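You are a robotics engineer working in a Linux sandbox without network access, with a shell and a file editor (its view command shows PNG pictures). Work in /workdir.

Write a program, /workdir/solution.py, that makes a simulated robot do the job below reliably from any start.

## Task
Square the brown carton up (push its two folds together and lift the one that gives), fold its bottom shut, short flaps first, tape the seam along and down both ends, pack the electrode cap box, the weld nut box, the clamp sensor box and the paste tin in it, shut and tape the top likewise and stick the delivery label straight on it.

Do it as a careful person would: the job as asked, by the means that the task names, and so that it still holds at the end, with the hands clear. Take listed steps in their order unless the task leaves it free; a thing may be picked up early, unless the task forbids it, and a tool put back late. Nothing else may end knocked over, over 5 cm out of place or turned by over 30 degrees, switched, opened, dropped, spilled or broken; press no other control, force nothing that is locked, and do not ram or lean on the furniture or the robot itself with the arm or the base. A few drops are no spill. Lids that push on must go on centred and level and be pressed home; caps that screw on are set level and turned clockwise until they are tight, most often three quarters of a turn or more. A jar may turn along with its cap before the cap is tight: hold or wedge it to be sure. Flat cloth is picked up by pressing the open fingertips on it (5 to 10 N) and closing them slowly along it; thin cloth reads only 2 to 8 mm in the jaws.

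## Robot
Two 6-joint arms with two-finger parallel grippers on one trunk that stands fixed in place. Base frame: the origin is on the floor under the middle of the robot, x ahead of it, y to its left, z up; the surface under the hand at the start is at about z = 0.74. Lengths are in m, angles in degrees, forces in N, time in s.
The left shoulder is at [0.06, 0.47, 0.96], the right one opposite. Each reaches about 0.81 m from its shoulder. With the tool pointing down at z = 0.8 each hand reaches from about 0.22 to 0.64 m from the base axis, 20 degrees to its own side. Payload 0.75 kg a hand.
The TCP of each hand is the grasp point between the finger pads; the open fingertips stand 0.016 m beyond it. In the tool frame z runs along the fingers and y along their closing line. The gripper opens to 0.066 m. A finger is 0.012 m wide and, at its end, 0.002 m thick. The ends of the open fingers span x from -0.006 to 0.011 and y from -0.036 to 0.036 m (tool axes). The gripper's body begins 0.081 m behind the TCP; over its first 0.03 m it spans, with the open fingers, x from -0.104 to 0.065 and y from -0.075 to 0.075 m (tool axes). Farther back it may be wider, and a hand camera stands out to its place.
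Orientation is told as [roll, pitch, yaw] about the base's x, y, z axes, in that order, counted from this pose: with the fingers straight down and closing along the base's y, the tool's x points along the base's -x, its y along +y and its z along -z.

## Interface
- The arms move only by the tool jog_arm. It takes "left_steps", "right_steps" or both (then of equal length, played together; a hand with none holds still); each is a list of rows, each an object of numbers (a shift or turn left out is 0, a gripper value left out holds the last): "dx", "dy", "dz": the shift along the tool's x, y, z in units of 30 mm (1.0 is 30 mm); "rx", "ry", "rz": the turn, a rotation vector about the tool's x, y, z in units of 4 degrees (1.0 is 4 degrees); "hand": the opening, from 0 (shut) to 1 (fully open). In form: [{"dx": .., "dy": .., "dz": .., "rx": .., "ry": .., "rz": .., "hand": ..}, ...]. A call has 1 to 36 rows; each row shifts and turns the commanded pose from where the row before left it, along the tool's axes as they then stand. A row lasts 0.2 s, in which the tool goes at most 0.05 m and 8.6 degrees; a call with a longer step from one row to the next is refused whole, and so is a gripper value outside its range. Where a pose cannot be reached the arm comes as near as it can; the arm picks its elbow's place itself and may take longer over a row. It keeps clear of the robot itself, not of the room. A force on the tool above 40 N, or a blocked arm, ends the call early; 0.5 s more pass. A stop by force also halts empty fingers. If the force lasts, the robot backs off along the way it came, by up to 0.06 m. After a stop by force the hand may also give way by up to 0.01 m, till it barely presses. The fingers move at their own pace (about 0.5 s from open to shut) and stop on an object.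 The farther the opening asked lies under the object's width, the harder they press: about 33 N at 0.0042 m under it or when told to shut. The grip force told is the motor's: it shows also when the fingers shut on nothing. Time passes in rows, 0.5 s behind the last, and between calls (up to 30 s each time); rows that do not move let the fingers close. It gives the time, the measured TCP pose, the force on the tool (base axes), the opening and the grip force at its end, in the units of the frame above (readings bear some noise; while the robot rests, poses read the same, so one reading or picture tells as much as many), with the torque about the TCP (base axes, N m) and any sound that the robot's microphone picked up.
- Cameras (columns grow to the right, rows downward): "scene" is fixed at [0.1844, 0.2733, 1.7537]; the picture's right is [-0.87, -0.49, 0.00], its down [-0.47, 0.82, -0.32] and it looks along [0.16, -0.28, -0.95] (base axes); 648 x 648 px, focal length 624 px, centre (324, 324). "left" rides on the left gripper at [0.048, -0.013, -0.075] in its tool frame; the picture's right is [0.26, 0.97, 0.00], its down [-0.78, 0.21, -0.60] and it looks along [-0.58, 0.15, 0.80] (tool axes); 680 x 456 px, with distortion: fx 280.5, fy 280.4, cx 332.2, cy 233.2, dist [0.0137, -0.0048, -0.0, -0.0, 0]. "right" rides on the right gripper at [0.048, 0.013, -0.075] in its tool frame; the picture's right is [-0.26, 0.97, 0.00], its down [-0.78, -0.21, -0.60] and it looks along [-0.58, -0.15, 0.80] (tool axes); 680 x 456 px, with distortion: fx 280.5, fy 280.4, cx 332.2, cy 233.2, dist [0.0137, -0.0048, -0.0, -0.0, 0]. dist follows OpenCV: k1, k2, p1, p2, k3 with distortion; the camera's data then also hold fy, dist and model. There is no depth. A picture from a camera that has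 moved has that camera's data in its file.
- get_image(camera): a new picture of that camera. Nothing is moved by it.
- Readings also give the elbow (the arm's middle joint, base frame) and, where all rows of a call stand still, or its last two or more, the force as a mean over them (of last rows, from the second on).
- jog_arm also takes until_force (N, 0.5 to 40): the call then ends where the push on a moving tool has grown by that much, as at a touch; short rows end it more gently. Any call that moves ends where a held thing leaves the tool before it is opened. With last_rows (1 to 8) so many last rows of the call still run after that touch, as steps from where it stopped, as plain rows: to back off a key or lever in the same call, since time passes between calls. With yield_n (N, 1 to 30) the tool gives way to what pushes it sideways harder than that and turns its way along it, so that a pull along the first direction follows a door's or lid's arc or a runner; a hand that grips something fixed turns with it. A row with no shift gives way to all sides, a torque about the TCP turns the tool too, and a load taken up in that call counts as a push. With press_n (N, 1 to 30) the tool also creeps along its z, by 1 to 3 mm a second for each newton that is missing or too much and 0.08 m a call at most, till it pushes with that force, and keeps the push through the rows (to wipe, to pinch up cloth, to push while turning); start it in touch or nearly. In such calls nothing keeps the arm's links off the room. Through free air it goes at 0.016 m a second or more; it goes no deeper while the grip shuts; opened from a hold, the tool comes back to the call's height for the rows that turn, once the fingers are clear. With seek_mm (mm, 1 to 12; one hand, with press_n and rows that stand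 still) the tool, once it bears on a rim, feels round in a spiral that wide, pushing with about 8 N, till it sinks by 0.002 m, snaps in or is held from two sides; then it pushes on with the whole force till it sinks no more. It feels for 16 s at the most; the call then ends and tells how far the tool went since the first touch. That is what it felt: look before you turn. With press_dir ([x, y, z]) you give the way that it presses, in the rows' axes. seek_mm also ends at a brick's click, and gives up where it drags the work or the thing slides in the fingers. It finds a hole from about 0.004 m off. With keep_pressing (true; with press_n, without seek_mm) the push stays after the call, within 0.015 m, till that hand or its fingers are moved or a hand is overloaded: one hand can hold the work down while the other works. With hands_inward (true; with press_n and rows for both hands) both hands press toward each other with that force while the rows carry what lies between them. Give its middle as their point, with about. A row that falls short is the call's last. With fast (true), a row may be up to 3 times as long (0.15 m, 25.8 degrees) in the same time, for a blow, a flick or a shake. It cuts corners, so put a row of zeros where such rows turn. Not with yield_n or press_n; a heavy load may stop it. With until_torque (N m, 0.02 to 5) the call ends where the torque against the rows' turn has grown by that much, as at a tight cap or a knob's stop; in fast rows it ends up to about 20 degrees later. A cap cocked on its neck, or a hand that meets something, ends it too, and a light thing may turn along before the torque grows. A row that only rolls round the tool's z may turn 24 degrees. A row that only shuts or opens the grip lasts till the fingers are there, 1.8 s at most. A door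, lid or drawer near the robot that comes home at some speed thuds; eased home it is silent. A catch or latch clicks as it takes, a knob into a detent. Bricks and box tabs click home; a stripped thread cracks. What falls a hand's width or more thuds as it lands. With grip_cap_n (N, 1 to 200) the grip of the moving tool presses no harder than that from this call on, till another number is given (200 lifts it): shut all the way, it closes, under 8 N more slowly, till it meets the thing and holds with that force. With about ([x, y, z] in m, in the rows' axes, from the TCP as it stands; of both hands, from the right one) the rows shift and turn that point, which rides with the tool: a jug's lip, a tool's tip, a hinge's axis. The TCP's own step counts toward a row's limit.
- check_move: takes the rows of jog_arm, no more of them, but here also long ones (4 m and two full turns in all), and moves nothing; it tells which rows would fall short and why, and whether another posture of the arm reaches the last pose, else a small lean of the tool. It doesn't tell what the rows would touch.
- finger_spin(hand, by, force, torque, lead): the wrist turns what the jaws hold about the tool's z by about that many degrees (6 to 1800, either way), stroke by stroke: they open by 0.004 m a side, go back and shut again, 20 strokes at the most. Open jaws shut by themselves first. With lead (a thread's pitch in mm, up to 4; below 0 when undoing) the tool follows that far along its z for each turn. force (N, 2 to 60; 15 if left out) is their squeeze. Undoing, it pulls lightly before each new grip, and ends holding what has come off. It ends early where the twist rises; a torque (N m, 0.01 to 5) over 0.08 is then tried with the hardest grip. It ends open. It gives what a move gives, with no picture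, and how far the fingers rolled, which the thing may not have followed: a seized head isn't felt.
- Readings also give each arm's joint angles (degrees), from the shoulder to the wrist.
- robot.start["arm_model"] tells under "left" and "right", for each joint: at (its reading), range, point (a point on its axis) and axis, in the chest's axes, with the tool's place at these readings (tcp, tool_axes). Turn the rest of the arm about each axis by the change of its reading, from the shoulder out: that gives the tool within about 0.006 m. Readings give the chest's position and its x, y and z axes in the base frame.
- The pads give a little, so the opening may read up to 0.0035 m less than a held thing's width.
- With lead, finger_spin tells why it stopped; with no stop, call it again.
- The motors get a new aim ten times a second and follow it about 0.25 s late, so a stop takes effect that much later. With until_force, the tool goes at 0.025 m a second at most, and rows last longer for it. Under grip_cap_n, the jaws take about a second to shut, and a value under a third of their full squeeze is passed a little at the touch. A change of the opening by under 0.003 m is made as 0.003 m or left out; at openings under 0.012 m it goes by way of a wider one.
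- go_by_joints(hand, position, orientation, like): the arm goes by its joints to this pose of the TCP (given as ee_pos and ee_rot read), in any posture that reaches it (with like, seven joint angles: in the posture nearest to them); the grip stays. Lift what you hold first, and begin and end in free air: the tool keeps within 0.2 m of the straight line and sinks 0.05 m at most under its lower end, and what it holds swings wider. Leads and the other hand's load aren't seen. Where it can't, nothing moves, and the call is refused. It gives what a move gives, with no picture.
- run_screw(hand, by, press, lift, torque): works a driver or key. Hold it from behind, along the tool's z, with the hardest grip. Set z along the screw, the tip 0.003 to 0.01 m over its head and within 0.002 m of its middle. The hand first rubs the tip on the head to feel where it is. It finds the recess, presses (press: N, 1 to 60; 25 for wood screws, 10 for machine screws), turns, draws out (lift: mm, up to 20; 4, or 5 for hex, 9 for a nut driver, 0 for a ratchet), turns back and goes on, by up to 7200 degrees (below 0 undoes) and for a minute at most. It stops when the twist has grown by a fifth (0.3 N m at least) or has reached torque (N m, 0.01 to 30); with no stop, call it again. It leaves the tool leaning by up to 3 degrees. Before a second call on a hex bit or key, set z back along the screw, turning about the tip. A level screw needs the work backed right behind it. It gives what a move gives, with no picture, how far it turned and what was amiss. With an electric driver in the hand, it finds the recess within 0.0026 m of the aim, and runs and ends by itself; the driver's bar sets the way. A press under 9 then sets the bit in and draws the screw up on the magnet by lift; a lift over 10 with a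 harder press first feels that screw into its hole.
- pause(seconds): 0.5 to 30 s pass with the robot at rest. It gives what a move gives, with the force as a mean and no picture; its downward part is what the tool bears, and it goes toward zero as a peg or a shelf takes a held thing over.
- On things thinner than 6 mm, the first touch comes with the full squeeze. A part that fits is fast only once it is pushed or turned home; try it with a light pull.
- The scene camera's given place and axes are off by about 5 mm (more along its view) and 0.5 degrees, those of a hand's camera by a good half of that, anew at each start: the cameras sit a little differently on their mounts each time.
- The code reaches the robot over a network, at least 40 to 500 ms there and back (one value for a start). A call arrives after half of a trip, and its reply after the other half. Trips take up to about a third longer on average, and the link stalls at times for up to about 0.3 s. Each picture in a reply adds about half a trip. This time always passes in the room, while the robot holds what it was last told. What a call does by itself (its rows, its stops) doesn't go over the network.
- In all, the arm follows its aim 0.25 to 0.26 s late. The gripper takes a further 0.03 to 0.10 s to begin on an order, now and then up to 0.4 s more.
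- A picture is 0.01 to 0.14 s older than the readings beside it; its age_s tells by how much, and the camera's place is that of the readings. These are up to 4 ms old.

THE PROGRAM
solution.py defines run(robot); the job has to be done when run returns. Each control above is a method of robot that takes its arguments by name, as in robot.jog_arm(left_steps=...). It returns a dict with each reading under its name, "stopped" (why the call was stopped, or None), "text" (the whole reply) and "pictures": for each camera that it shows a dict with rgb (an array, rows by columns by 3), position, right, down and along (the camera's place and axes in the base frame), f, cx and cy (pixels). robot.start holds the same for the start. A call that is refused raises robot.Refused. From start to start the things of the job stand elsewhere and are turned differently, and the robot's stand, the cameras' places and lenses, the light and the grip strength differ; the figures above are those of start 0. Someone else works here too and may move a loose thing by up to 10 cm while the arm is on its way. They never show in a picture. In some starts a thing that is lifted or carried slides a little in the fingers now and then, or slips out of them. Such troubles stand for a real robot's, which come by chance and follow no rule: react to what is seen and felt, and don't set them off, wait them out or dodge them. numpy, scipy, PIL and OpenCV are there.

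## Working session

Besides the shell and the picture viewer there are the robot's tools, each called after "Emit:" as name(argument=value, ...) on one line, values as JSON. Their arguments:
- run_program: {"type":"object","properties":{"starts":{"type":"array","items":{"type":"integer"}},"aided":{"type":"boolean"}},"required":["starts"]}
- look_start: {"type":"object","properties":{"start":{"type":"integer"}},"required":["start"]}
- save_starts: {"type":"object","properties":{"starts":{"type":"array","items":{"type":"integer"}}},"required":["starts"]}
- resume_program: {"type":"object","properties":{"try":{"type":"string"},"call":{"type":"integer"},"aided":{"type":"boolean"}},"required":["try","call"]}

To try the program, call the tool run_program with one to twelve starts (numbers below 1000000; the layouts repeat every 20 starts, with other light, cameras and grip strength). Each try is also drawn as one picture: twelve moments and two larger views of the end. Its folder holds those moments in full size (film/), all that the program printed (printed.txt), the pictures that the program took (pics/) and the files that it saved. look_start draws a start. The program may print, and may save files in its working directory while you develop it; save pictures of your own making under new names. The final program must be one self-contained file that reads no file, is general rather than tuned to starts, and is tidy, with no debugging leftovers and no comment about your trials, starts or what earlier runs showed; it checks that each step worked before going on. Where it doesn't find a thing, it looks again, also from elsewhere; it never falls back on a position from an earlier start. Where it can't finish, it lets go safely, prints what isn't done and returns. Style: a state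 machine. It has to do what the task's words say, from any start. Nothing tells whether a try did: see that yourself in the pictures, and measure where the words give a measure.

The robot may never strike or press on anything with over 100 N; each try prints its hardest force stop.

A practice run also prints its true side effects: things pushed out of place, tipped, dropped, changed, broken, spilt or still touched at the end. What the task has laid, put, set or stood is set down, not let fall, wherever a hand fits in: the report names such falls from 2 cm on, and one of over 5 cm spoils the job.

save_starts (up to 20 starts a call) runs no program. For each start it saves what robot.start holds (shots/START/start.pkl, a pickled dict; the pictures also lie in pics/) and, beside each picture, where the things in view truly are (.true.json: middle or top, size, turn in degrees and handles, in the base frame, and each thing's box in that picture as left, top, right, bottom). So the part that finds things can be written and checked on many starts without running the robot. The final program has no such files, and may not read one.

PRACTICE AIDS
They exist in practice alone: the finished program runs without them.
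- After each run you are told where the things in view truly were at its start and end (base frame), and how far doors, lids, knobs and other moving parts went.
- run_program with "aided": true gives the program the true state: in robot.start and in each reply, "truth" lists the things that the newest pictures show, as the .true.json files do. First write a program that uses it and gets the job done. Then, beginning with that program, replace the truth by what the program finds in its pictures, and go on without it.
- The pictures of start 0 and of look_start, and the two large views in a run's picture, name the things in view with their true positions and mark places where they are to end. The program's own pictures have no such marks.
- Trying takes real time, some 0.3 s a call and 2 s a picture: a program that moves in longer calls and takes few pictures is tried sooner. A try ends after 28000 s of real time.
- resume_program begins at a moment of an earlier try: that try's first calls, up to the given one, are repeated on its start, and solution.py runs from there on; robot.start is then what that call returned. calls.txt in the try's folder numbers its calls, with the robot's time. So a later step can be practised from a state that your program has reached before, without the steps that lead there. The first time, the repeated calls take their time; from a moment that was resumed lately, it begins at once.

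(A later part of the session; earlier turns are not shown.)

Emit:
run_program(starts=[40,41,48,49,56,57,58,59,44,47,52,54], aided=true)

```text
start 40: the program ran to its end; ended at 1224 s after 519 calls; force stops 0; side effects: none; picture: runs/125_start40/film.png
truly, at the start (base frame, m): brown carton middle [0.385, -0.082, 0.742], turned -104.0 degrees; electrode cap box middle [0.302, 0.171, 0.754], turned 52.0 degrees; brown carton inside top [0.342, -0.07, 0.828], turned -104.0 degrees; weld nut box middle [0.308, 0.353, 0.759], turned 37.0 degrees; clamp sensor box middle [0.39, 0.129, 0.757], turned 82.0 degrees; paste tin middle [0.551, 0.081, 0.758], turned -179.0 degrees; delivery label middle [0.517, 0.269, 0.815], turned -55.0 degrees; label feeder middle [0.538, 0.284, 0.777], turned -55.0 degrees; brown carton left bottom flap middle [0.307, -0.025, 0.749], turned to 0.0 degrees (shut 90.0, open 0.0); brown carton front bottom flap middle [0.294, -0.058, 0.742], turned to 0.0 degrees (shut 90.0, open 0.0); brown carton left wall middle [0.394, -0.048, 0.749], turned to 2.0 degrees (shut 90.0, open 0.0); brown carton back bottom flap middle [0.252, -0.223, 0.752], turned to 0.0 degrees (shut 90.0, open 0.0); brown carton left top flap middle [0.481, -0.07, 0.749], turned to 0.0 degrees (shut 90.0, open 0.0); brown carton back wall middle [0.343, -0.246, 0.752], turned to 178.0 degrees (shut 90.0, open 0.0); brown carton front top flap middle [0.476, -0.105, 0.742], turned to 0.0 degrees (shut 90.0, open 0.0); brown carton right bottom flap middle [0.247, -0.258, 0.745], turned to -0.0 degrees (shut 90.0, open 0.0)
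truly, at the end (base frame, m): brown carton middle [0.466, -0.156, 0.792], turned -74.0 degrees; delivery label middle [0.343, -0.192, 0.845], turned -164.0 degrees
truly, parts that move: brown carton left bottom flap turns from 90 (shut) to 0 (open) degrees: 0 at the start, 0 to 94.9 on the way, 89.7 at the end; brown carton front bottom flap turns from 90 (shut) to 0 (open) degrees: 0 at the start, 0 to 90.3 on the way, 90 at the end; brown carton left wall turns from 90 (shut) to 0 (open) degrees: 2 at the start, 2 to 134.6 on the way, 87.9 at the end; brown carton back bottom flap turns from 90 (shut) to 0 (open) degrees: 0 at the start, 0 to 90.3 on the way, 90 at the end; brown carton left top flap turns from 90 (shut) to 0 (open) degrees: 0 at the start, 0 to 95 on the way, 89.8 at the end; brown carton back wall turns from 90 (shut) to 0 (open) degrees: 178 at the start, 45.4 to 178 on the way, 92.1 at the end; brown carton front top flap turns from 90 (shut) to 0 (open) degrees: 0 at the start, -2.1 to 90.3 on the way, 90.1 at the end; brown carton right bottom flap turns from 90 (shut) to 0 (open) degrees: -0 at the start, -0 to 95.1 on the way, 89.7 at the end

start 41: the program ran to its end; ended at 1290 s after 588 calls; force stops 2, the hardest at 42 N; side effects: none; picture: runs/125_start41/film.png
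truly, at the start (base frame, m): brown carton middle [0.394, -0.162, 0.742], turned -103.0 degrees; electrode cap box middle [0.349, 0.219, 0.754], turned 108.0 degrees; brown carton inside top [0.351, -0.151, 0.828], turned -103.0 degrees; weld nut box middle [0.273, 0.075, 0.759], turned -127.0 degrees; clamp sensor box middle [0.444, 0.103, 0.757], turned 52.0 degrees; paste tin middle [0.52, 0.202, 0.758], turned 0.0 degrees; delivery label middle [0.577, 0.028, 0.815], turned -56.0 degrees; brown carton left bottom flap middle [0.315, -0.107, 0.749], turned to 0.0 degrees (shut 90.0, open 0.0); brown carton front bottom flap middle [0.303, -0.14, 0.742], turned to 0.0 degrees (shut 90.0, open 0.0); brown carton left wall middle [0.402, -0.127, 0.749], turned to 2.0 degrees (shut 90.0, open 0.0); brown carton back bottom flap middle [0.263, -0.305, 0.752], turned to 0.0 degrees (shut 90.0, open 0.0); brown carton back wall middle [0.354, -0.327, 0.752], turned to 178.0 degrees (shut 90.0, open 0.0); brown carton left top flap middle [0.49, -0.148, 0.749], turned to 0.0 degrees (shut 90.0, open 0.0); brown carton front top flap middle [0.485, -0.183, 0.742], turned to 0.0 degrees (shut 90.0, open 0.0); label feeder middle [0.599, 0.043, 0.777], turned -56.0 degrees; brown carton back top flap middle [0.446, -0.349, 0.752], turned to 0.0 degrees (shut 90.0, open 0.0)
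truly, at the end (base frame, m): brown carton middle [0.454, -0.139, 0.792], turned -78.0 degrees; electrode cap box middle [0.423, -0.207, 0.761], turned 100.0 degrees; weld nut box middle [0.401, -0.097, 0.766], turned 102.0 degrees; paste tin middle [0.339, -0.221, 0.766], turned -18.0 degrees; delivery label middle [0.577, 0.028, 0.815], turned -56.0 degrees; red tape gun middle [0.453, -0.606, 0.769], turned -3.0 degrees
truly, parts that move: brown carton left bottom flap turns from 90 (shut) to 0 (open) degrees: 0 at the start, 0 to 95.2 on the way, 89.7 at the end; brown carton front bottom flap turns from 90 (shut) to 0 (open) degrees: 0 at the start, 0 to 90.3 on the way, 90 at the end; brown carton left wall turns from 90 (shut) to 0 (open) degrees: 2 at the start, 2 to 133.8 on the way, 87.9 at the end; brown carton back bottom flap turns from 90 (shut) to 0 (open) degrees: 0 at the start, 0 to 90.3 on the way, 90 at the end; brown carton back wall turns from 90 (shut) to 0 (open) degrees: 178 at the start, 46.2 to 178 on the way, 92.1 at the end; brown carton left top flap turns from 90 (shut) to 0 (open) degrees: 0 at the start, 0 to 95.2 on the way, 88.6 at the end; brown carton front top flap turns from 90 (shut) to 0 (open) degrees: 0 at the start, -2.7 to 90.3 on the way, 41.9 at the end; brown carton back top flap turns from 90 (shut) to 0 (open) degrees: 0 at the start, -1.5 to 90.3 on the way, 39.2 at the end

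start 48: the program ran to its end; ended at 1072 s after 473 calls; force stops 8, the hardest at 40 N; side effects: spares gun is still touched; spares front top is still touched; picture: runs/125_start48/film.png
truly, at the start (base frame, m): brown carton middle [0.458, -0.188, 0.742], turned -84.0 degrees; electrode cap box middle [0.464, 0.015, 0.754], turned 10.0 degrees; brown carton inside top [0.413, -0.192, 0.828], turned -84.0 degrees; weld nut box middle [0.34, 0.215, 0.759], turned -165.0 degrees; clamp sensor box middle [0.403, 0.118, 0.757], turned -150.0 degrees; paste tin middle [0.544, 0.246, 0.758], turned -75.0 degrees; delivery label middle [0.615, 0.034, 0.815], turned -69.0 degrees; brown carton left bottom flap middle [0.365, -0.162, 0.749], turned to 0.0 degrees (shut 90.0, open 0.0); brown carton front bottom flap middle [0.364, -0.197, 0.742], turned to 0.0 degrees (shut 90.0, open 0.0); brown carton left wall middle [0.454, -0.153, 0.749], turned to 2.0 degrees (shut 90.0, open 0.0); label feeder middle [0.639, 0.043, 0.777], turned -69.0 degrees; brown carton left top flap middle [0.544, -0.144, 0.749], turned to 0.0 degrees (shut 90.0, open 0.0); brown carton back bottom flap middle [0.381, -0.366, 0.752], turned to 0.0 degrees (shut 90.0, open 0.0); brown carton front top flap middle [0.551, -0.178, 0.742], turned to 0.0 degrees (shut 90.0, open 0.0); brown carton back wall middle [0.474, -0.357, 0.752], turned to 178.0 degrees (shut 90.0, open 0.0); brown carton back top flap middle [0.568, -0.348, 0.752], turned to 0.0 degrees (shut 90.0, open 0.0)
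truly, at the end (base frame, m): brown carton middle [0.469, -0.143, 0.792], turned -76.0 degrees; delivery label middle [0.615, 0.034, 0.815], turned -69.0 degrees; red tape gun middle [0.294, 0.09, 0.877], turned -88.0 degrees; brown carton left top flap middle [0.368, -0.091, 0.839], turned to 89.7 degrees (shut 90.0, open 0.0); brown carton front top flap middle [0.427, -0.154, 0.843], turned to 90.0 degrees (shut 90.0, open 0.0); brown carton left wall middle [0.356, -0.049, 0.792], turned to 87.8 degrees (shut 90.0, open 0.0); brown carton back top flap middle [0.344, -0.181, 0.843], turned to 89.9 degrees (shut 90.0, open 0.0); brown carton right top flap middle [0.403, -0.244, 0.839], turned to 89.7 degrees (shut 90.0, open 0.0); brown carton back wall middle [0.302, -0.192, 0.792], turned to 92.2 degrees (shut 90.0, open 0.0); label feeder middle [0.639, 0.043, 0.777], turned -69.0 degrees; brown carton right wall middle [0.415, -0.286, 0.792], turned to 87.8 degrees (shut 90.0, open 0.0); leaflet middle [0.785, -0.274, 0.873], turned -86.0 degrees
truly, parts that move: brown carton left bottom flap turns from 90 (shut) to 0 (open) degrees: 0 at the start, 0 to 95.3 on the way, 89.7 at the end; brown carton front bottom flap turns from 90 (shut) to 0 (open) degrees: 0 at the start, 0 to 90.3 on the way, 90 at the end; brown carton left wall turns from 90 (shut) to 0 (open) degrees: 2 at the start, 2 to 135 on the way, 87.8 at the end; brown carton left top flap turns from 90 (shut) to 0 (open) degrees: 0 at the start, 0 to 95.6 on the way, 89.7 at the end; brown carton back bottom flap turns from 90 (shut) to 0 (open) degrees: 0 at the start, 0 to 90.3 on the way, 90 at the end; brown carton front top flap turns from 90 (shut) to 0 (open) degrees: 0 at the start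, -1.5 to 90.3 on the way, 90 at the end; brown carton back wall turns from 90 (shut) to 0 (open) degrees: 178 at the start, 45 to 178 on the way, 92.2 at the end; brown carton back top flap turns from 90 (shut) to 0 (open) degrees: 0 at the start, 0 to 90.3 on the way, 89.9 at the end

start 49: the program ran to its end; ended at 1395 s after 504 calls; force stops 0; side effects: none; picture: runs/125_start49/film.png
truly, at the start (base frame, m): brown carton middle [0.385, -0.203, 0.742], turned -92.0 degrees; electrode cap box middle [0.274, 0.037, 0.754], turned -26.0 degrees; brown carton inside top [0.341, -0.202, 0.828], turned -92.0 degrees; weld nut box middle [0.239, 0.182, 0.759], turned -127.0 degrees; clamp sensor box middle [0.401, 0.079, 0.757], turned -89.0 degrees; paste tin middle [0.406, 0.241, 0.758], turned 11.0 degrees; delivery label middle [0.552, 0.03, 0.815], turned -75.0 degrees; brown carton left bottom flap middle [0.297, -0.165, 0.749], turned to 0.0 degrees (shut 90.0, open 0.0); brown carton front bottom flap middle [0.292, -0.2, 0.742], turned to 0.0 degrees (shut 90.0, open 0.0); brown carton left wall middle [0.387, -0.168, 0.749], turned to 2.0 degrees (shut 90.0, open 0.0); label feeder middle [0.577, 0.037, 0.777], turned -75.0 degrees; brown carton left top flap middle [0.476, -0.171, 0.749], turned to 0.0 degrees (shut 90.0, open 0.0); brown carton front top flap middle [0.479, -0.206, 0.742], turned to 0.0 degrees (shut 90.0, open 0.0); brown carton back bottom flap middle [0.286, -0.37, 0.752], turned to 0.0 degrees (shut 90.0, open 0.0); brown carton back wall middle [0.38, -0.373, 0.752], turned to 178.0 degrees (shut 90.0, open 0.0); brown carton back top flap middle [0.474, -0.376, 0.752], turned to 0.0 degrees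 (shut 90.0, open 0.0)
truly, at the end (base frame, m): brown carton middle [0.476, -0.144, 0.792], turned -75.0 degrees; delivery label middle [0.352, -0.178, 0.845], turned -166.0 degrees; red tape gun middle [0.442, -0.603, 0.769], turned -6.0 degrees
truly, parts that move: brown carton left bottom flap turns from 90 (shut) to 0 (open) degrees: 0 at the start, 0 to 95.8 on the way, 89.7 at the end; brown carton front bottom flap turns from 90 (shut) to 0 (open) degrees: 0 at the start, 0 to 90.3 on the way, 90 at the end; brown carton left wall turns from 90 (shut) to 0 (open) degrees: 2 at the start, 2 to 134.9 on the way, 87.8 at the end; brown carton left top flap turns from 90 (shut) to 0 (open) degrees: 0 at the start, 0 to 95.2 on the way, 89.7 at the end; brown carton front top flap turns from 90 (shut) to 0 (open) degrees: 0 at the start, -3 to 90.3 on the way, 90 at the end; brown carton back bottom flap turns from 90 (shut) to 0 (open) degrees: 0 at the start, -0.1 to 90.3 on the way, 90 at the end; brown carton back wall turns from 90 (shut) to 0 (open) degrees: 178 at the start, 45.1 to 178 on the way, 92.2 at the end; brown carton back top flap turns from 90 (shut) to 0 (open) degrees: 0 at the start, -0.1 to 90.3 on the way, 90 at the end

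start 56: the program ran to its end; ended at 1225 s after 477 calls; force stops 8, the hardest at 40 N; side effects: spares gun is still touched; spares front top is still touched; spares gun does not stay where it was left; picture: runs/125_start56/film.png
truly, at the start (base frame, m): brown carton middle [0.435, -0.115, 0.742], turned -90.0 degrees; electrode cap box middle [0.378, 0.264, 0.754], turned -141.0 degrees; brown carton inside top [0.39, -0.115, 0.828], turned -90.0 degrees; weld nut box middle [0.355, 0.16, 0.759], turned 4.0 degrees; clamp sensor box middle [0.478, 0.042, 0.757], turned 0.0 degrees; paste tin middle [0.506, 0.219, 0.758], turned -153.0 degrees; delivery label middle [0.6, 0.125, 0.815], turned -90.0 degrees; brown carton left bottom flap middle [0.345, -0.08, 0.749], turned to 0.0 degrees (shut 90.0, open 0.0); brown carton front bottom flap middle [0.341, -0.115, 0.742], turned to 0.0 degrees (shut 90.0, open 0.0); brown carton left wall middle [0.435, -0.08, 0.749], turned to 2.0 degrees (shut 90.0, open 0.0); brown carton back bottom flap middle [0.341, -0.285, 0.752], turned to 0.0 degrees (shut 90.0, open 0.0); brown carton left top flap middle [0.525, -0.08, 0.749], turned to 0.0 degrees (shut 90.0, open 0.0); brown carton back wall middle [0.435, -0.285, 0.752], turned to 178.0 degrees (shut 90.0, open 0.0); brown carton front top flap middle [0.529, -0.115, 0.742], turned to 0.0 degrees (shut 90.0, open 0.0); label feeder middle [0.626, 0.125, 0.777], turned -90.0 degrees; brown carton back top flap middle [0.529, -0.285, 0.752], turned to 0.0 degrees (shut 90.0, open 0.0)
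truly, at the end (base frame, m): brown carton middle [0.467, -0.162, 0.792], turned -76.0 degrees; delivery label middle [0.6, 0.125, 0.815], turned -90.0 degrees; red tape gun middle [0.303, 0.078, 0.881], turned -86.0 degrees; brown carton left top flap middle [0.366, -0.109, 0.839], turned to 89.7 degrees (shut 90.0, open 0.0); brown carton front top flap middle [0.425, -0.172, 0.843], turned to 90.0 degrees (shut 90.0, open 0.0); brown carton left wall middle [0.354, -0.068, 0.792], turned to 87.9 degrees (shut 90.0, open 0.0); brown carton back top flap middle [0.342, -0.199, 0.843], turned to 89.9 degrees (shut 90.0, open 0.0); brown carton right top flap middle [0.401, -0.262, 0.839], turned to 89.7 degrees (shut 90.0, open 0.0); brown carton back wall middle [0.3, -0.21, 0.792], turned to 92.1 degrees (shut 90.0, open 0.0); brown carton right wall middle [0.413, -0.304, 0.792], turned to 87.9 degrees (shut 90.0, open 0.0); label feeder middle [0.626, 0.125, 0.777], turned -90.0 degrees; leaflet middle [0.769, -0.22, 0.873], turned -90.0 degrees
truly, parts that move: brown carton left bottom flap turns from 90 (shut) to 0 (open) degrees: 0 at the start, 0 to 95.4 on the way, 89.7 at the end; brown carton front bottom flap turns from 90 (shut) to 0 (open) degrees: 0 at the start, 0 to 90.3 on the way, 90 at the end; brown carton left wall turns from 90 (shut) to 0 (open) degrees: 2 at the start, 2 to 134.5 on the way, 87.9 at the end; brown carton back bottom flap turns from 90 (shut) to 0 (open) degrees: 0 at the start, -1.4 to 90.3 on the way, 90 at the end; brown carton left top flap turns from 90 (shut) to 0 (open) degrees: 0 at the start, 0 to 95.3 on the way, 89.7 at the end; brown carton back wall turns from 90 (shut) to 0 (open) degrees: 178 at the start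, 45.5 to 178 on the way, 92.1 at the end; brown carton front top flap turns from 90 (shut) to 0 (open) degrees: 0 at the start, -2.8 to 90.3 on the way, 90 at the end; brown carton back top flap turns from 90 (shut) to 0 (open) degrees: 0 at the start, -1.5 to 90.3 on the way, 89.9 at the end

start 57: the program ran to its end; ended at 1333 s after 542 calls; force stops 0; side effects: none; picture: runs/125_start57/film.png
truly, at the start (base frame, m): electrode cap box middle [0.258, 0.098, 0.754], turned 6.0 degrees; brown carton inside top [0.25, -0.074, 0.828], turned -82.0 degrees; weld nut box middle [0.287, 0.274, 0.759], turned 175.0 degrees; clamp sensor box middle [0.422, 0.157, 0.757], turned -178.0 degrees; paste tin middle [0.39, 0.275, 0.758], turned 35.0 degrees; delivery label middle [0.555, 0.176, 0.815], turned -110.0 degrees; brown carton left wall middle [0.289, -0.033, 0.749], turned to 2.0 degrees (shut 90.0, open 0.0); brown carton left bottom flap middle [0.2, -0.046, 0.749], turned to 0.0 degrees (shut 90.0, open 0.0); brown carton front bottom flap middle [0.201, -0.082, 0.742], turned to 0.0 degrees (shut 90.0, open 0.0); brown carton left top flap middle [0.378, -0.02, 0.749], turned to 0.0 degrees (shut 90.0, open 0.0); brown carton front top flap middle [0.387, -0.054, 0.742], turned to 0.0 degrees (shut 90.0, open 0.0); brown carton back wall middle [0.318, -0.236, 0.752], turned to 178.0 degrees (shut 90.0, open 0.0); brown carton back bottom flap middle [0.226, -0.25, 0.752], turned to 0.0 degrees (shut 90.0, open 0.0); brown carton back top flap middle [0.411, -0.222, 0.752], turned to 0.0 degrees (shut 90.0, open 0.0); label feeder middle [0.579, 0.167, 0.777], turned -110.0 degrees
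truly, at the end (base frame, m): brown carton middle [0.468, -0.183, 0.792], turned -76.0 degrees; delivery label middle [0.346, -0.216, 0.845], turned -166.0 degrees; red tape gun middle [0.381, -0.434, 0.769], turned 19.0 degrees
truly, parts that move: brown carton left wall turns from 90 (shut) to 0 (open) degrees: 2 at the start, 2 to 133.8 on the way, 88.5 at the end; brown carton left bottom flap turns from 90 (shut) to 0 (open) degrees: 0 at the start, 0 to 94.9 on the way, 89.7 at the end; brown carton front bottom flap turns from 90 (shut) to 0 (open) degrees: 0 at the start, 0 to 90.3 on the way, 90 at the end; brown carton left top flap turns from 90 (shut) to 0 (open) degrees: 0 at the start, 0 to 94.9 on the way, 89.9 at the end; brown carton front top flap turns from 90 (shut) to 0 (open) degrees: 0 at the start, -2.9 to 90.3 on the way, 90 at the end; brown carton back wall turns from 90 (shut) to 0 (open) degrees: 178 at the start, 46.2 to 178 on the way, 91.5 at the end; brown carton back bottom flap turns from 90 (shut) to 0 (open) degrees: 0 at the start, 0 to 90.3 on the way, 90 at the end; brown carton back top flap turns from 90 (shut) to 0 (open) degrees: 0 at the start, 0 to 90.3 on the way, 90.2 at the end

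start 58: the program ran to its end; ended at 630 s after 241 calls; force stops 0; side effects: none; picture: runs/125_start58/film.png
truly, at the start (base frame, m): brown carton middle [0.352, -0.162, 0.742], turned -76.0 degrees; electrode cap box middle [0.294, 0.062, 0.754], turned 75.0 degrees; brown carton inside top [0.308, -0.173, 0.828], turned -76.0 degrees; weld nut box middle [0.509, 0.236, 0.759], turned 89.0 degrees; clamp sensor box middle [0.399, 0.203, 0.757], turned -66.0 degrees; paste tin middle [0.295, 0.308, 0.758], turned 145.0 degrees; delivery label middle [0.513, 0.118, 0.815], turned -96.0 degrees; brown carton left wall middle [0.343, -0.128, 0.749], turned to 2.0 degrees (shut 90.0, open 0.0); brown carton left top flap middle [0.43, -0.106, 0.749], turned to 0.0 degrees (shut 90.0, open 0.0); brown carton front top flap middle [0.442, -0.139, 0.742], turned to 0.0 degrees (shut 90.0, open 0.0); brown carton left bottom flap middle [0.256, -0.151, 0.749], turned to 0.0 degrees (shut 90.0, open 0.0); brown carton front bottom flap middle [0.261, -0.186, 0.742], turned to 0.0 degrees (shut 90.0, open 0.0); brown carton back wall middle [0.394, -0.327, 0.752], turned to 178.0 degrees (shut 90.0, open 0.0); brown carton back top flap middle [0.485, -0.303, 0.752], turned to 0.0 degrees (shut 90.0, open 0.0); brown carton back bottom flap middle [0.303, -0.35, 0.752], turned to 0.0 degrees (shut 90.0, open 0.0); label feeder middle [0.539, 0.115, 0.777], turned -96.0 degrees
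truly, at the end (base frame, m): brown carton middle [0.287, -0.211, 0.876], turned -81.0 degrees; brown carton inside top [0.373, -0.198, 0.921], turned -81.0 degrees; weld nut box middle [0.509, 0.236, 0.759], turned 89.0 degrees; clamp sensor box middle [0.399, 0.203, 0.757], turned -66.0 degrees; paste tin middle [0.295, 0.308, 0.758], turned 145.0 degrees; delivery label middle [0.513, 0.118, 0.815], turned -96.0 degrees; red tape gun middle [0.427, -0.515, 0.769], turned 6.0 degrees; brown carton right wall middle [0.392, -0.315, 0.876], turned to 91.9 degrees (shut 90.0, open 0.0)
truly, parts that move: brown carton left wall turns from 90 (shut) to 0 (open) degrees: 2 at the start, 2 to 133.3 on the way, 91.9 at the end; brown carton left top flap turns from 90 (shut) to 0 (open) degrees: 0 at the start, 0 to 0 on the way, -0 at the end; brown carton front top flap turns from 90 (shut) to 0 (open) degrees: 0 at the start, -3.3 to 0.9 on the way, 0.4 at the end; brown carton left bottom flap turns from 90 (shut) to 0 (open) degrees: 0 at the start, 0 to 95.3 on the way, 88.8 at the end; brown carton front bottom flap turns from 90 (shut) to 0 (open) degrees: 0 at the start, 0 to 90.3 on the way, 52.7 at the end; brown carton back wall turns from 90 (shut) to 0 (open) degrees: 178 at the start, 46.7 to 178 on the way, 88.1 at the end; brown carton back top flap turns from 90 (shut) to 0 (open) degrees: 0 at the start, 0 to 3.1 on the way, 1.2 at the end; brown carton back bottom flap turns from 90 (shut) to 0 (open) degrees: 0 at the start, 0 to 90.3 on the way, 52.8 at the end

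start 59: the program ran to its end; ended at 1738 s after 758 calls; force stops 1, the hardest at 40 N; side effects: none; picture: runs/125_start59/film.png
truly, at the start (base frame, m): brown carton middle [0.347, -0.16, 0.742], turned -65.0 degrees; electrode cap box middle [0.28, 0.045, 0.754], turned 0.0 degrees; brown carton inside top [0.307, -0.179, 0.828], turned -65.0 degrees; weld nut box middle [0.268, 0.162, 0.759], turned 14.0 degrees; clamp sensor box middle [0.426, 0.054, 0.757], turned -13.0 degrees; paste tin middle [0.327, 0.31, 0.758], turned 33.0 degrees; delivery label middle [0.46, 0.214, 0.815], turned -73.0 degrees; label feeder middle [0.485, 0.221, 0.777], turned -73.0 degrees; brown carton left wall middle [0.332, -0.128, 0.749], turned to 2.0 degrees (shut 90.0, open 0.0); brown carton left bottom flap middle [0.251, -0.166, 0.749], turned to 0.0 degrees (shut 90.0, open 0.0); brown carton back wall middle [0.42, -0.313, 0.752], turned to 178.0 degrees (shut 90.0, open 0.0); brown carton front bottom flap middle [0.262, -0.199, 0.742], turned to 0.0 degrees (shut 90.0, open 0.0); brown carton left top flap middle [0.414, -0.09, 0.749], turned to 0.0 degrees (shut 90.0, open 0.0); brown carton front top flap middle [0.432, -0.12, 0.742], turned to 0.0 degrees (shut 90.0, open 0.0); brown carton back bottom flap middle [0.335, -0.353, 0.752], turned to 0.0 degrees (shut 90.0, open 0.0); brown carton back top flap middle [0.504, -0.273, 0.752], turned to 0.0 degrees (shut 90.0, open 0.0)
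truly, at the end (base frame, m): brown carton middle [0.445, -0.113, 0.792], turned -76.0 degrees; electrode cap box middle [0.417, -0.181, 0.761], turned 101.0 degrees; weld nut box middle [0.39, -0.078, 0.766], turned -77.0 degrees; delivery label middle [0.46, 0.214, 0.815], turned -73.0 degrees; red tape gun middle [0.374, -0.555, 0.769], turned -3.0 degrees
truly, parts that move: brown carton left wall turns from 90 (shut) to 0 (open) degrees: 2 at the start, 2 to 133.6 on the way, 88.3 at the end; brown carton left bottom flap turns from 90 (shut) to 0 (open) degrees: 0 at the start, 0 to 95 on the way, 89.7 at the end; brown carton back wall turns from 90 (shut) to 0 (open) degrees: 178 at the start, 46.4 to 178 on the way, 91.7 at the end; brown carton front bottom flap turns from 90 (shut) to 0 (open) degrees: 0 at the start, 0 to 90.3 on the way, 90 at the end; brown carton left top flap turns from 90 (shut) to 0 (open) degrees: 0 at the start, 0 to 94.6 on the way, 88.7 at the end; brown carton front top flap turns from 90 (shut) to 0 (open) degrees: 0 at the start, -3.8 to 90.3 on the way, 52.7 at the end; brown carton back bottom flap turns from 90 (shut) to 0 (open) degrees: 0 at the start, 0 to 90.3 on the way, 90 at the end; brown carton back top flap turns from 90 (shut) to 0 (open) degrees: 0 at the start, -1.4 to 90.3 on the way, 60.5 at the end

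start 44: the program ran to its end; ended at 1349 s after 529 calls; force stops 0; side effects: none; picture: runs/125_start44/film.png
truly, at the start (base frame, m): brown carton middle [0.385, -0.115, 0.742], turned -90.0 degrees; electrode cap box middle [0.474, 0.271, 0.754], turned -18.0 degrees; brown carton inside top [0.34, -0.115, 0.828], turned -90.0 degrees; weld nut box middle [0.335, 0.27, 0.759], turned -117.0 degrees; clamp sensor box middle [0.438, 0.105, 0.757], turned -178.0 degrees; paste tin middle [0.569, -0.02, 0.758], turned -154.0 degrees; delivery label middle [0.55, 0.125, 0.815], turned -90.0 degrees; brown carton left bottom flap middle [0.295, -0.08, 0.749], turned to 0.0 degrees (shut 90.0, open 0.0); brown carton left wall middle [0.385, -0.08, 0.749], turned to 2.0 degrees (shut 90.0, open 0.0); brown carton front bottom flap middle [0.291, -0.115, 0.742], turned to 0.0 degrees (shut 90.0, open 0.0); brown carton left top flap middle [0.475, -0.08, 0.749], turned to 0.0 degrees (shut 90.0, open 0.0); brown carton front top flap middle [0.479, -0.115, 0.742], turned to 0.0 degrees (shut 90.0, open 0.0); label feeder middle [0.576, 0.125, 0.777], turned -90.0 degrees; brown carton back bottom flap middle [0.291, -0.285, 0.752], turned to 0.0 degrees (shut 90.0, open 0.0); brown carton back wall middle [0.385, -0.285, 0.752], turned to 178.0 degrees (shut 90.0, open 0.0); brown carton back top flap middle [0.479, -0.285, 0.752], turned to 0.0 degrees (shut 90.0, open 0.0)
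truly, at the end (base frame, m): brown carton middle [0.464, -0.158, 0.792], turned -75.0 degrees; delivery label middle [0.342, -0.195, 0.845], turned -165.0 degrees; red tape gun middle [0.432, -0.515, 0.769], turned 9.0 degrees
truly, parts that move: brown carton left bottom flap turns from 90 (shut) to 0 (open) degrees: 0 at the start, 0 to 95.1 on the way, 89.7 at the end; brown carton left wall turns from 90 (shut) to 0 (open) degrees: 2 at the start, 2 to 134.2 on the way, 87.9 at the end; brown carton front bottom flap turns from 90 (shut) to 0 (open) degrees: 0 at the start, 0 to 90.3 on the way, 90 at the end; brown carton left top flap turns from 90 (shut) to 0 (open) degrees: 0 at the start, 0 to 95.3 on the way, 89.9 at the end; brown carton front top flap turns from 90 (shut) to 0 (open) degrees: 0 at the start, -2.4 to 90.3 on the way, 90 at the end; brown carton back bottom flap turns from 90 (shut) to 0 (open) degrees: 0 at the start, 0 to 90.3 on the way, 90 at the end; brown carton back wall turns from 90 (shut) to 0 (open) degrees: 178 at the start, 45.8 to 178 on the way, 92.1 at the end; brown carton back top flap turns from 90 (shut) to 0 (open) degrees: 0 at the start, 0 to 90.3 on the way, 90.1 at the end

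start 47: the program ran to its end; ended at 1539 s after 531 calls; force stops 0; side effects: none; picture: runs/125_start47/film.png
truly, at the start (base frame, m): brown carton middle [0.335, -0.165, 0.742], turned -90.0 degrees; electrode cap box middle [0.25, 0.025, 0.754], turned -2.0 degrees; brown carton inside top [0.29, -0.165, 0.828], turned -90.0 degrees; weld nut box middle [0.396, 0.162, 0.759], turned -178.0 degrees; clamp sensor box middle [0.402, 0.024, 0.757], turned 55.0 degrees; paste tin middle [0.276, 0.214, 0.758], turned 58.0 degrees; delivery label middle [0.5, 0.075, 0.815], turned -90.0 degrees; brown carton left wall middle [0.335, -0.13, 0.749], turned to 2.0 degrees (shut 90.0, open 0.0); brown carton front top flap middle [0.429, -0.165, 0.742], turned to 0.0 degrees (shut 90.0, open 0.0); brown carton left top flap middle [0.425, -0.13, 0.749], turned to 0.0 degrees (shut 90.0, open 0.0); brown carton back wall middle [0.335, -0.335, 0.752], turned to 178.0 degrees (shut 90.0, open 0.0); brown carton back top flap middle [0.429, -0.335, 0.752], turned to 0.0 degrees (shut 90.0, open 0.0); brown carton left bottom flap middle [0.245, -0.13, 0.749], turned to 0.0 degrees (shut 90.0, open 0.0); brown carton front bottom flap middle [0.241, -0.165, 0.742], turned to 0.0 degrees (shut 90.0, open 0.0); brown carton back bottom flap middle [0.241, -0.335, 0.752], turned to 0.0 degrees (shut 90.0, open 0.0); label feeder middle [0.526, 0.075, 0.777], turned -90.0 degrees
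truly, at the end (base frame, m): brown carton middle [0.471, -0.19, 0.792], turned -74.0 degrees; delivery label middle [0.342, -0.208, 0.845], turned -164.0 degrees; red tape gun middle [0.371, -0.567, 0.769], turned 10.0 degrees
truly, parts that move: brown carton left wall turns from 90 (shut) to 0 (open) degrees: 2 at the start, 2 to 133.5 on the way, 88.3 at the end; brown carton front top flap turns from 90 (shut) to 0 (open) degrees: 0 at the start, -1.3 to 90.3 on the way, 90 at the end; brown carton left top flap turns from 90 (shut) to 0 (open) degrees: 0 at the start, 0 to 94.7 on the way, 89.8 at the end; brown carton back wall turns from 90 (shut) to 0 (open) degrees: 178 at the start, 46.5 to 178 on the way, 91.7 at the end; brown carton back top flap turns from 90 (shut) to 0 (open) degrees: 0 at the start, -0.4 to 90.3 on the way, 90 at the end; brown carton left bottom flap turns from 90 (shut) to 0 (open) degrees: 0 at the start, 0 to 94.9 on the way, 89.7 at the end; brown carton front bottom flap turns from 90 (shut) to 0 (open) degrees: 0 at the start, 0 to 90.3 on the way, 90 at the end; brown carton back bottom flap turns from 90 (shut) to 0 (open) degrees: 0 at the start, 0 to 90.3 on the way, 90 at the end

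start 52: the program ran to its end; ended at 1201 s after 495 calls; force stops 0; side effects: none; picture: runs/125_start52/film.png
truly, at the start (base frame, m): brown carton middle [0.402, -0.218, 0.742], turned -92.0 degrees; electrode cap box middle [0.409, -0.033, 0.754], turned -128.0 degrees; brown carton inside top [0.357, -0.217, 0.828], turned -92.0 degrees; weld nut box middle [0.495, 0.184, 0.759], turned -4.0 degrees; clamp sensor box middle [0.275, 0.072, 0.757], turned -5.0 degrees; paste tin middle [0.325, 0.145, 0.758], turned -176.0 degrees; delivery label middle [0.519, 0.019, 0.815], turned -100.0 degrees; brown carton left wall middle [0.403, -0.183, 0.749], turned to 2.0 degrees (shut 90.0, open 0.0); brown carton left bottom flap middle [0.313, -0.181, 0.749], turned to 0.0 degrees (shut 90.0, open 0.0); brown carton front bottom flap middle [0.308, -0.216, 0.742], turned to 0.0 degrees (shut 90.0, open 0.0); brown carton left top flap middle [0.493, -0.186, 0.749], turned to 0.0 degrees (shut 90.0, open 0.0); brown carton front top flap middle [0.496, -0.221, 0.742], turned to 0.0 degrees (shut 90.0, open 0.0); brown carton back wall middle [0.397, -0.388, 0.752], turned to 178.0 degrees (shut 90.0, open 0.0); brown carton back bottom flap middle [0.303, -0.386, 0.752], turned to 0.0 degrees (shut 90.0, open 0.0); label feeder middle [0.545, 0.014, 0.777], turned -100.0 degrees; brown carton back top flap middle [0.491, -0.391, 0.752], turned to 0.0 degrees (shut 90.0, open 0.0)
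truly, at the end (base frame, m): brown carton middle [0.481, -0.167, 0.792], turned -79.0 degrees; delivery label middle [0.356, -0.192, 0.845], turned -169.0 degrees
truly, parts that move: brown carton left wall turns from 90 (shut) to 0 (open) degrees: 2 at the start, 2 to 132.6 on the way, 88 at the end; brown carton left bottom flap turns from 90 (shut) to 0 (open) degrees: 0 at the start, 0 to 95.2 on the way, 89.7 at the end; brown carton front bottom flap turns from 90 (shut) to 0 (open) degrees: 0 at the start, 0 to 90.3 on the way, 90 at the end; brown carton left top flap turns from 90 (shut) to 0 (open) degrees: 0 at the start, 0 to 95.2 on the way, 89.9 at the end; brown carton front top flap turns from 90 (shut) to 0 (open) degrees: 0 at the start, -2.3 to 90.3 on the way, 90.1 at the end; brown carton back wall turns from 90 (shut) to 0 (open) degrees: 178 at the start, 47.4 to 178 on the way, 92 at the end; brown carton back bottom flap turns from 90 (shut) to 0 (open) degrees: 0 at the start, 0 to 90.3 on the way, 90 at the end; brown carton back top flap turns from 90 (shut) to 0 (open) degrees: 0 at the start, 0 to 90.3 on the way, 90.2 at the end

start 54: the program ran to its end; ended at 1394 s after 515 calls; force stops 0; side effects: none; picture: runs/125_start54/film.png
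truly, at the start (base frame, m): brown carton middle [0.382, -0.259, 0.742], turned -84.0 degrees; electrode cap box middle [0.293, -0.007, 0.754], turned -59.0 degrees; brown carton inside top [0.338, -0.263, 0.828], turned -84.0 degrees; weld nut box middle [0.306, 0.103, 0.759], turned -30.0 degrees; clamp sensor box middle [0.399, -0.06, 0.757], turned 122.0 degrees; paste tin middle [0.404, 0.131, 0.758], turned 112.0 degrees; delivery label middle [0.523, 0.133, 0.815], turned -83.0 degrees; brown carton back wall middle [0.399, -0.428, 0.752], turned to 178.0 degrees (shut 90.0, open 0.0); brown carton back bottom flap middle [0.306, -0.437, 0.752], turned to 0.0 degrees (shut 90.0, open 0.0); brown carton back top flap middle [0.493, -0.418, 0.752], turned to 0.0 degrees (shut 90.0, open 0.0); brown carton left wall middle [0.379, -0.224, 0.749], turned to 2.0 degrees (shut 90.0, open 0.0); brown carton front bottom flap middle [0.289, -0.268, 0.742], turned to 0.0 degrees (shut 90.0, open 0.0); brown carton front top flap middle [0.475, -0.249, 0.742], turned to 0.0 degrees (shut 90.0, open 0.0); brown carton left bottom flap middle [0.289, -0.233, 0.749], turned to 0.0 degrees (shut 90.0, open 0.0); brown carton left top flap middle [0.468, -0.214, 0.749], turned to 0.0 degrees (shut 90.0, open 0.0); leaflet middle [0.713, -0.316, 0.873], turned -111.0 degrees
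truly, at the end (base frame, m): brown carton middle [0.465, -0.169, 0.792], turned -74.0 degrees; delivery label middle [0.342, -0.208, 0.845], turned -164.0 degrees; red tape gun middle [0.399, -0.661, 0.769], turned 2.0 degrees
truly, parts that move: brown carton back wall turns from 90 (shut) to 0 (open) degrees: 178 at the start, 46.1 to 178 on the way, 92.3 at the end; brown carton back bottom flap turns from 90 (shut) to 0 (open) degrees: 0 at the start, 0 to 90.3 on the way, 90 at the end; brown carton back top flap turns from 90 (shut) to 0 (open) degrees: 0 at the start, -0.8 to 90.3 on the way, 90.1 at the end; brown carton left wall turns from 90 (shut) to 0 (open) degrees: 2 at the start, 2 to 133.9 on the way, 87.7 at the end; brown carton front bottom flap turns from 90 (shut) to 0 (open) degrees: 0 at the start, 0 to 90.3 on the way, 90 at the end; brown carton front top flap turns from 90 (shut) to 0 (open) degrees: 0 at the start, -1.3 to 90.3 on the way, 90 at the end; brown carton left bottom flap turns from 90 (shut) to 0 (open) degrees: 0 at the start, 0 to 94.9 on the way, 89.7 at the end; brown carton left top flap turns from 90 (shut) to 0 (open) degrees: 0 at the start, 0 to 94.9 on the way, 89.8 at the end
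```

```bash
cd /workdir; cat dev/t45.out; for d in runs/125*; do echo "== $d $(tail -1 $d/log.txt)"; grep -E "^[a-z_]+: |not done|^done|Traceback|Error|label slant" $d/log.txt | cut -c1-140 | uniq -c | head -12; done
```

```text
Counter({'upright': 139, 'NO': 1})
== runs/125_start40 end #519 t1223 cpu48
      1    label slant 0.16869416883095312
      1 done
== runs/125_start41 end #588 t1290 cpu106
      1 tape: the flaps are no longer held shut
      1 hold_shut: there is no tape on the left end
      1 tape: the flaps are no longer held shut
      1 hold_shut: there is no tape on the left end
      1 hold_shut: stopped in row 16 (left hand): the force on the tool passed its limit at 40 N (the readings are from after the stop); the command
      1 hold_shut: the left hand cannot get at its work
      1 hold_shut: stopped in row 31 (right hand): the force on the tool passed its limit at 42 N (the readings are from after the stop); the comman
      1 hold_shut: there is no room where the left hand is to go
      1 not done: shut and tape the top, stick the label on straight
== runs/125_start44 end #529 t1348 cpu43
      1 clear: the left hand has missed the clamp sensor box
      1    label slant -0.5927892730577895
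      1 done
== runs/125_start47 end #531 t1538 cpu126
      1    label slant 0.20006788265004616
      1 done
== runs/125_start48 end #473 t1072 cpu40
      1 tape: stopped in row 6 (right hand): the force on the tool passed its limit at 40 N (the readings are from after the stop); the commanded po
      1 recover: stopped in row 5 (right hand): the force on the tool passed its limit at 40 N (the readings are from after the stop); the commanded
      3 recover: stopped in row 4 (right hand): the force on the tool passed its limit at 40 N (the readings are from after the stop); the commanded
      1 recover: stopped in row 5 (right hand): the force on the tool passed its limit at 40 N (the readings are from after the stop); the commanded
      1 recover: stopped in row 4 (right hand): the force on the tool passed its limit at 40 N (the readings are from after the stop); the commanded
      1 recover: stopped in row 5 (right hand): the force on the tool passed its limit at 40 N (the readings are from after the stop); the commanded
      1 Traceback (most recent call last):
      1 TypeError: 'NoneType' object is not callable
== runs/125_start49 end #504 t1394 cpu100
      1 square: the fold does not give
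      1    label slant -0.09030493524890915
      1 done
== runs/125_start52 end #495 t1201 cpu126
      1    label slant 0.17987104489242256
      1 done
== runs/125_start54 end #515 t1393 cpu37
      1    label slant -0.0711688539182802
      1 done
== runs/125_start56 end #477 t1225 cpu40
      1 tape: stopped in row 6 (right hand): the force on the tool passed its limit at 40 N (the readings are from after the stop); the commanded po
      1 recover: stopped in row 5 (right hand): the force on the tool passed its limit at 40 N (the readings are from after the stop); the commanded
      2 recover: stopped in row 4 (right hand): the force on the tool passed its limit at 40 N (the readings are from after the stop); the commanded
      4 recover: stopped in row 5 (right hand): the force on the tool passed its limit at 40 N (the readings are from after the stop); the commanded
      1 Traceback (most recent call last):
      1 TypeError: 'NoneType' object is not callable
== runs/125_start57 end #542 t1333 cpu52
      1 return_gun: stopped in row 8 (right hand): the held thing left the tool; the commanded pose is now the measured one
      1    label slant -0.17152160465171562
      1 done
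== runs/125_start58 end #241 t629 cpu32
      1 hold_shut: there is no tape on the seam
      5 hold_shut: there is no room where the left hand is to go
      1 not done: shut and tape the bottom, pack the electrode cap box, pack the weld nut box, pack the clamp sensor box, pack the paste tin, shut a
== runs/125_start59 end #758 t1738 cpu75
      1 tape: the flaps are no longer held shut
      1 hold_shut: there is no tape on the left end
      1 hold_shut: stopped in row 16 (left hand): the force on the tool passed its limit at 40 N (the readings are from after the stop); the command
      5 tape: the tape gun has caught on the carton
      1 not done: shut and tape the top, stick the label on straight
```

```bash
cd /workdir; for s in 48 56; do echo "=== $s"; awk '/== fold_short/{c++} c>=2' runs/125_start$s/log.txt | cut -c1-230 | head -32; done; tail -22 runs/125_start56/log.txt | cut -c1-120 | grep -v "^ *\^\|~~"
```

```text
=== 48
#377 t878 cpu34 pic106 == fold_short
   #382 t887 carton ok (397,-164,17.3) sp92 [0,0,0,1] | (392,-164,17.2) z792 sp87.8 b[90,90,90,90]
   #382 enter l 0.9 0 r 1.0 0
   #389 t897 carton ok (397,-163,16.8) sp92 [1,-1,0,1] | (392,-164,17.2) z792 sp87.8 b[90,90,90,90]
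   #395 t913 carton ok (392,-168,14.9) sp92 [75,88,0,90] | (387,-167,15.2) z792 sp87.8 b[90,90,90,90] t[-1,89,75,94]
#395 t913 cpu35 pic114 == fold_long
   #395 enter r 1.0 20
   STOP #396 t915 stopped in row 3 (left hand): the held thing left the tool; the commanded pose is now the measured one F [0,2,0] [10,-2,-3]
   NOTE #396 t915 stopped in row 3 (left hand): the held thing left the tool; the commanded pose is now the measured one
   #400 t919 carton ok (390,-169,15.1) sp92 [76,83,-1,88] | (386,-167,14.7) z792 sp87.8 b[90,90,90,90] t[-1,89,77,95]
   #404 enter l 1.0 42
   #409 t936 carton ok (391,-168,14.9) sp92 [44,88,75,88] | (386,-167,14.7) z792 sp87.8 b[90,90,90,90] t[76,89,44,89]
   #415 t946 carton ok (391,-168,14.3) sp92 [89,89,89,85] | (385,-167,14.6) z792 sp87.8 b[90,90,90,90] t[90,90,90,90]
#415 t946 cpu36 pic120 == fetch_gun
   #418 t951 gun ok (342,-663,0.6) on its side [[[0.334, -0.658, 0.769]], -1.0, 0]
   #418 enter r 1.0 (P[50,0,5][0,0,180],0)
   #422 t961 gun ok (340,-659,-0.1) on its side [[[0.334, -0.658, 0.769]], -1.0, 0]
#425 t969 cpu37 pic124 == seat_gun
   #425 enter r 1.0 (-0.2,0.1)
   #430 t982 grip ok [-1,-1,3] [0.6 1.3 0.3]
#430 t982 cpu37 pic126 == tape
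   #430 enter r 0.4 (-50,0)
   #434 t989 carton ok (391,-168,14.3) sp92 [89,84,89,83] | (385,-167,14.4) z792 sp87.8 b[90,90,90,90] t[90,90,90,90]
   #434 t989 grip ok [0,-1,-1] [0.9 2.7 0.5]
   #434 enter r 0.3 (-50,0)
   NOTE #436 t1000 heard: rip, rip, rip
   NOTE #437 t1003 heard: rip
   NOTE #438 t1009 heard: rip, rip, rip, rip
   #439 enter l 0.5 (0.072,-34,74)
   NOTE #442 t1025 heard: rip, rip, rip, rip
   NOTE #443 t1032 heard: rip, snap, rip, rip
   STOP #444 t1033 stopped in row 6 (right hand): the force on the tool passed its limit at 40 N (the readings are from after the stop); the commanded pose is now the measured one F [1,0,1] [-2,-17,0]
=== 56
#383 t1005 cpu34 pic108 == fold_short
   #388 t1015 carton ok (394,-179,16.8) sp93 [-2,0,1,1] | (391,-182,16.5) z792 sp87.9 b[90,90,90,90]
   #388 enter l 0.9 0 r 1.0 0
   #395 t1027 carton ok (395,-179,16.7) sp92 [-2,1,1,-3] | (391,-182,16.5) z792 sp87.9 b[90,90,90,90]
   #401 t1045 carton ok (388,-181,15.2) sp92 [75,89,1,92] | (385,-186,15.2) z792 sp87.9 b[90,90,90,90] t[-1,89,75,94]
#401 t1045 cpu35 pic116 == fold_long
   #401 enter r 1.0 20
   #404 t1050 carton ok (387,-181,15.4) sp92 [75,89,0,92] | (385,-186,15.2) z792 sp87.9 b[90,90,90,90] t[-1,89,75,94]
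   #408 enter l 1.0 42
   #413 t1071 carton ok (388,-181,15.3) sp92 [42,89,74,89] | (384,-185,14.7) z792 sp87.9 b[90,90,90,90] t[76,89,43,89]
   #419 t1082 carton ok (387,-182,14.3) sp92 [90,90,90,90] | (384,-186,14.0) z792 sp87.9 b[90,90,90,90] t[90,90,90,90]
#419 t1082 cpu36 pic122 == fetch_gun
   #422 t1088 gun ok (344,-656,-0.5) on its side [[[0.333, -0.663, 0.769]], 0.0, 0]
   #422 enter r 1.0 (P[50,0,5][0,0,180],0)
   #426 t1099 gun ok (340,-661,0.3) on its side [[[0.333, -0.663, 0.769]], 0.0, 0]
#429 t1109 cpu37 pic126 == seat_gun
   #429 enter r 1.0 (-0.2,0.1)
   #434 t1123 grip ok [-6,0,2] [-0.9  4.4 -0.3]
#434 t1123 cpu37 pic128 == tape
   #434 enter r 0.5 (-50,0)
   #438 t1131 carton ok (386,-182,14.4) sp92 [89,89,88,90] | (384,-186,14.0) z792 sp87.9 b[90,90,90,90] t[90,90,90,90]
   #438 t1131 grip ok [-7,-1,3] [-0.2  3.8 -0.1]
   #438 enter r 0.5 (-50,0)
   NOTE #440 t1143 heard: rip, snap, rip, snap, rip, rip
   NOTE #441 t1147 heard: rip
   NOTE #442 t1153 heard: rip, rip, rip
   #443 enter l 0.6 (0.072,-34,70)
   NOTE #446 t1171 heard: rip, rip, rip, rip
   NOTE #447 t1177 heard: rip, snap, rip, rip
   STOP #448 t1179 stopped in row 6 (right hand): the force on the tool passed its limit at 40 N (the readings are from after the stop); the commanded pose is now the measured one F [-1,1,2] [-3,-13,-1]
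   FAILED #448 stopped in row 6 (right hand): the force on the tool passed its limit at 40 N (the readings are from after the stop); the commanded pose is now the measured one ['tape', 'roll', 'follow', 'follow', 'play', 'jog', 'c
tape: stopped in row 6 (right hand): the force on the tool passed its limit at 40 N (the readings are from after the stop); the commanded pose is now the measured one
    state = self.step(state)
  File "solution.py", line 2779, in stepped
    r=step(self,state); undo(); return r
  File "solution.py", line 2657, in step
    return getattr(self, state)()
  File "solution.py", line 2652, in give_up
    self.step(state)
  File "solution.py", line 2779, in stepped
    r=step(self,state); undo(); return r
  File "solution.py", line 2657, in step
    return getattr(self, state)()
  File "solution.py", line 2583, in tidy
    self.look_for_gun()
  File "solution.py", line 2189, in look_for_gun
    return self.look_round("tape gun", bench.find_gun, bench.gun(0.05, 0, 0), "right")
TypeError: 'NoneType' object is not callable
end #477 t1225 cpu40
```

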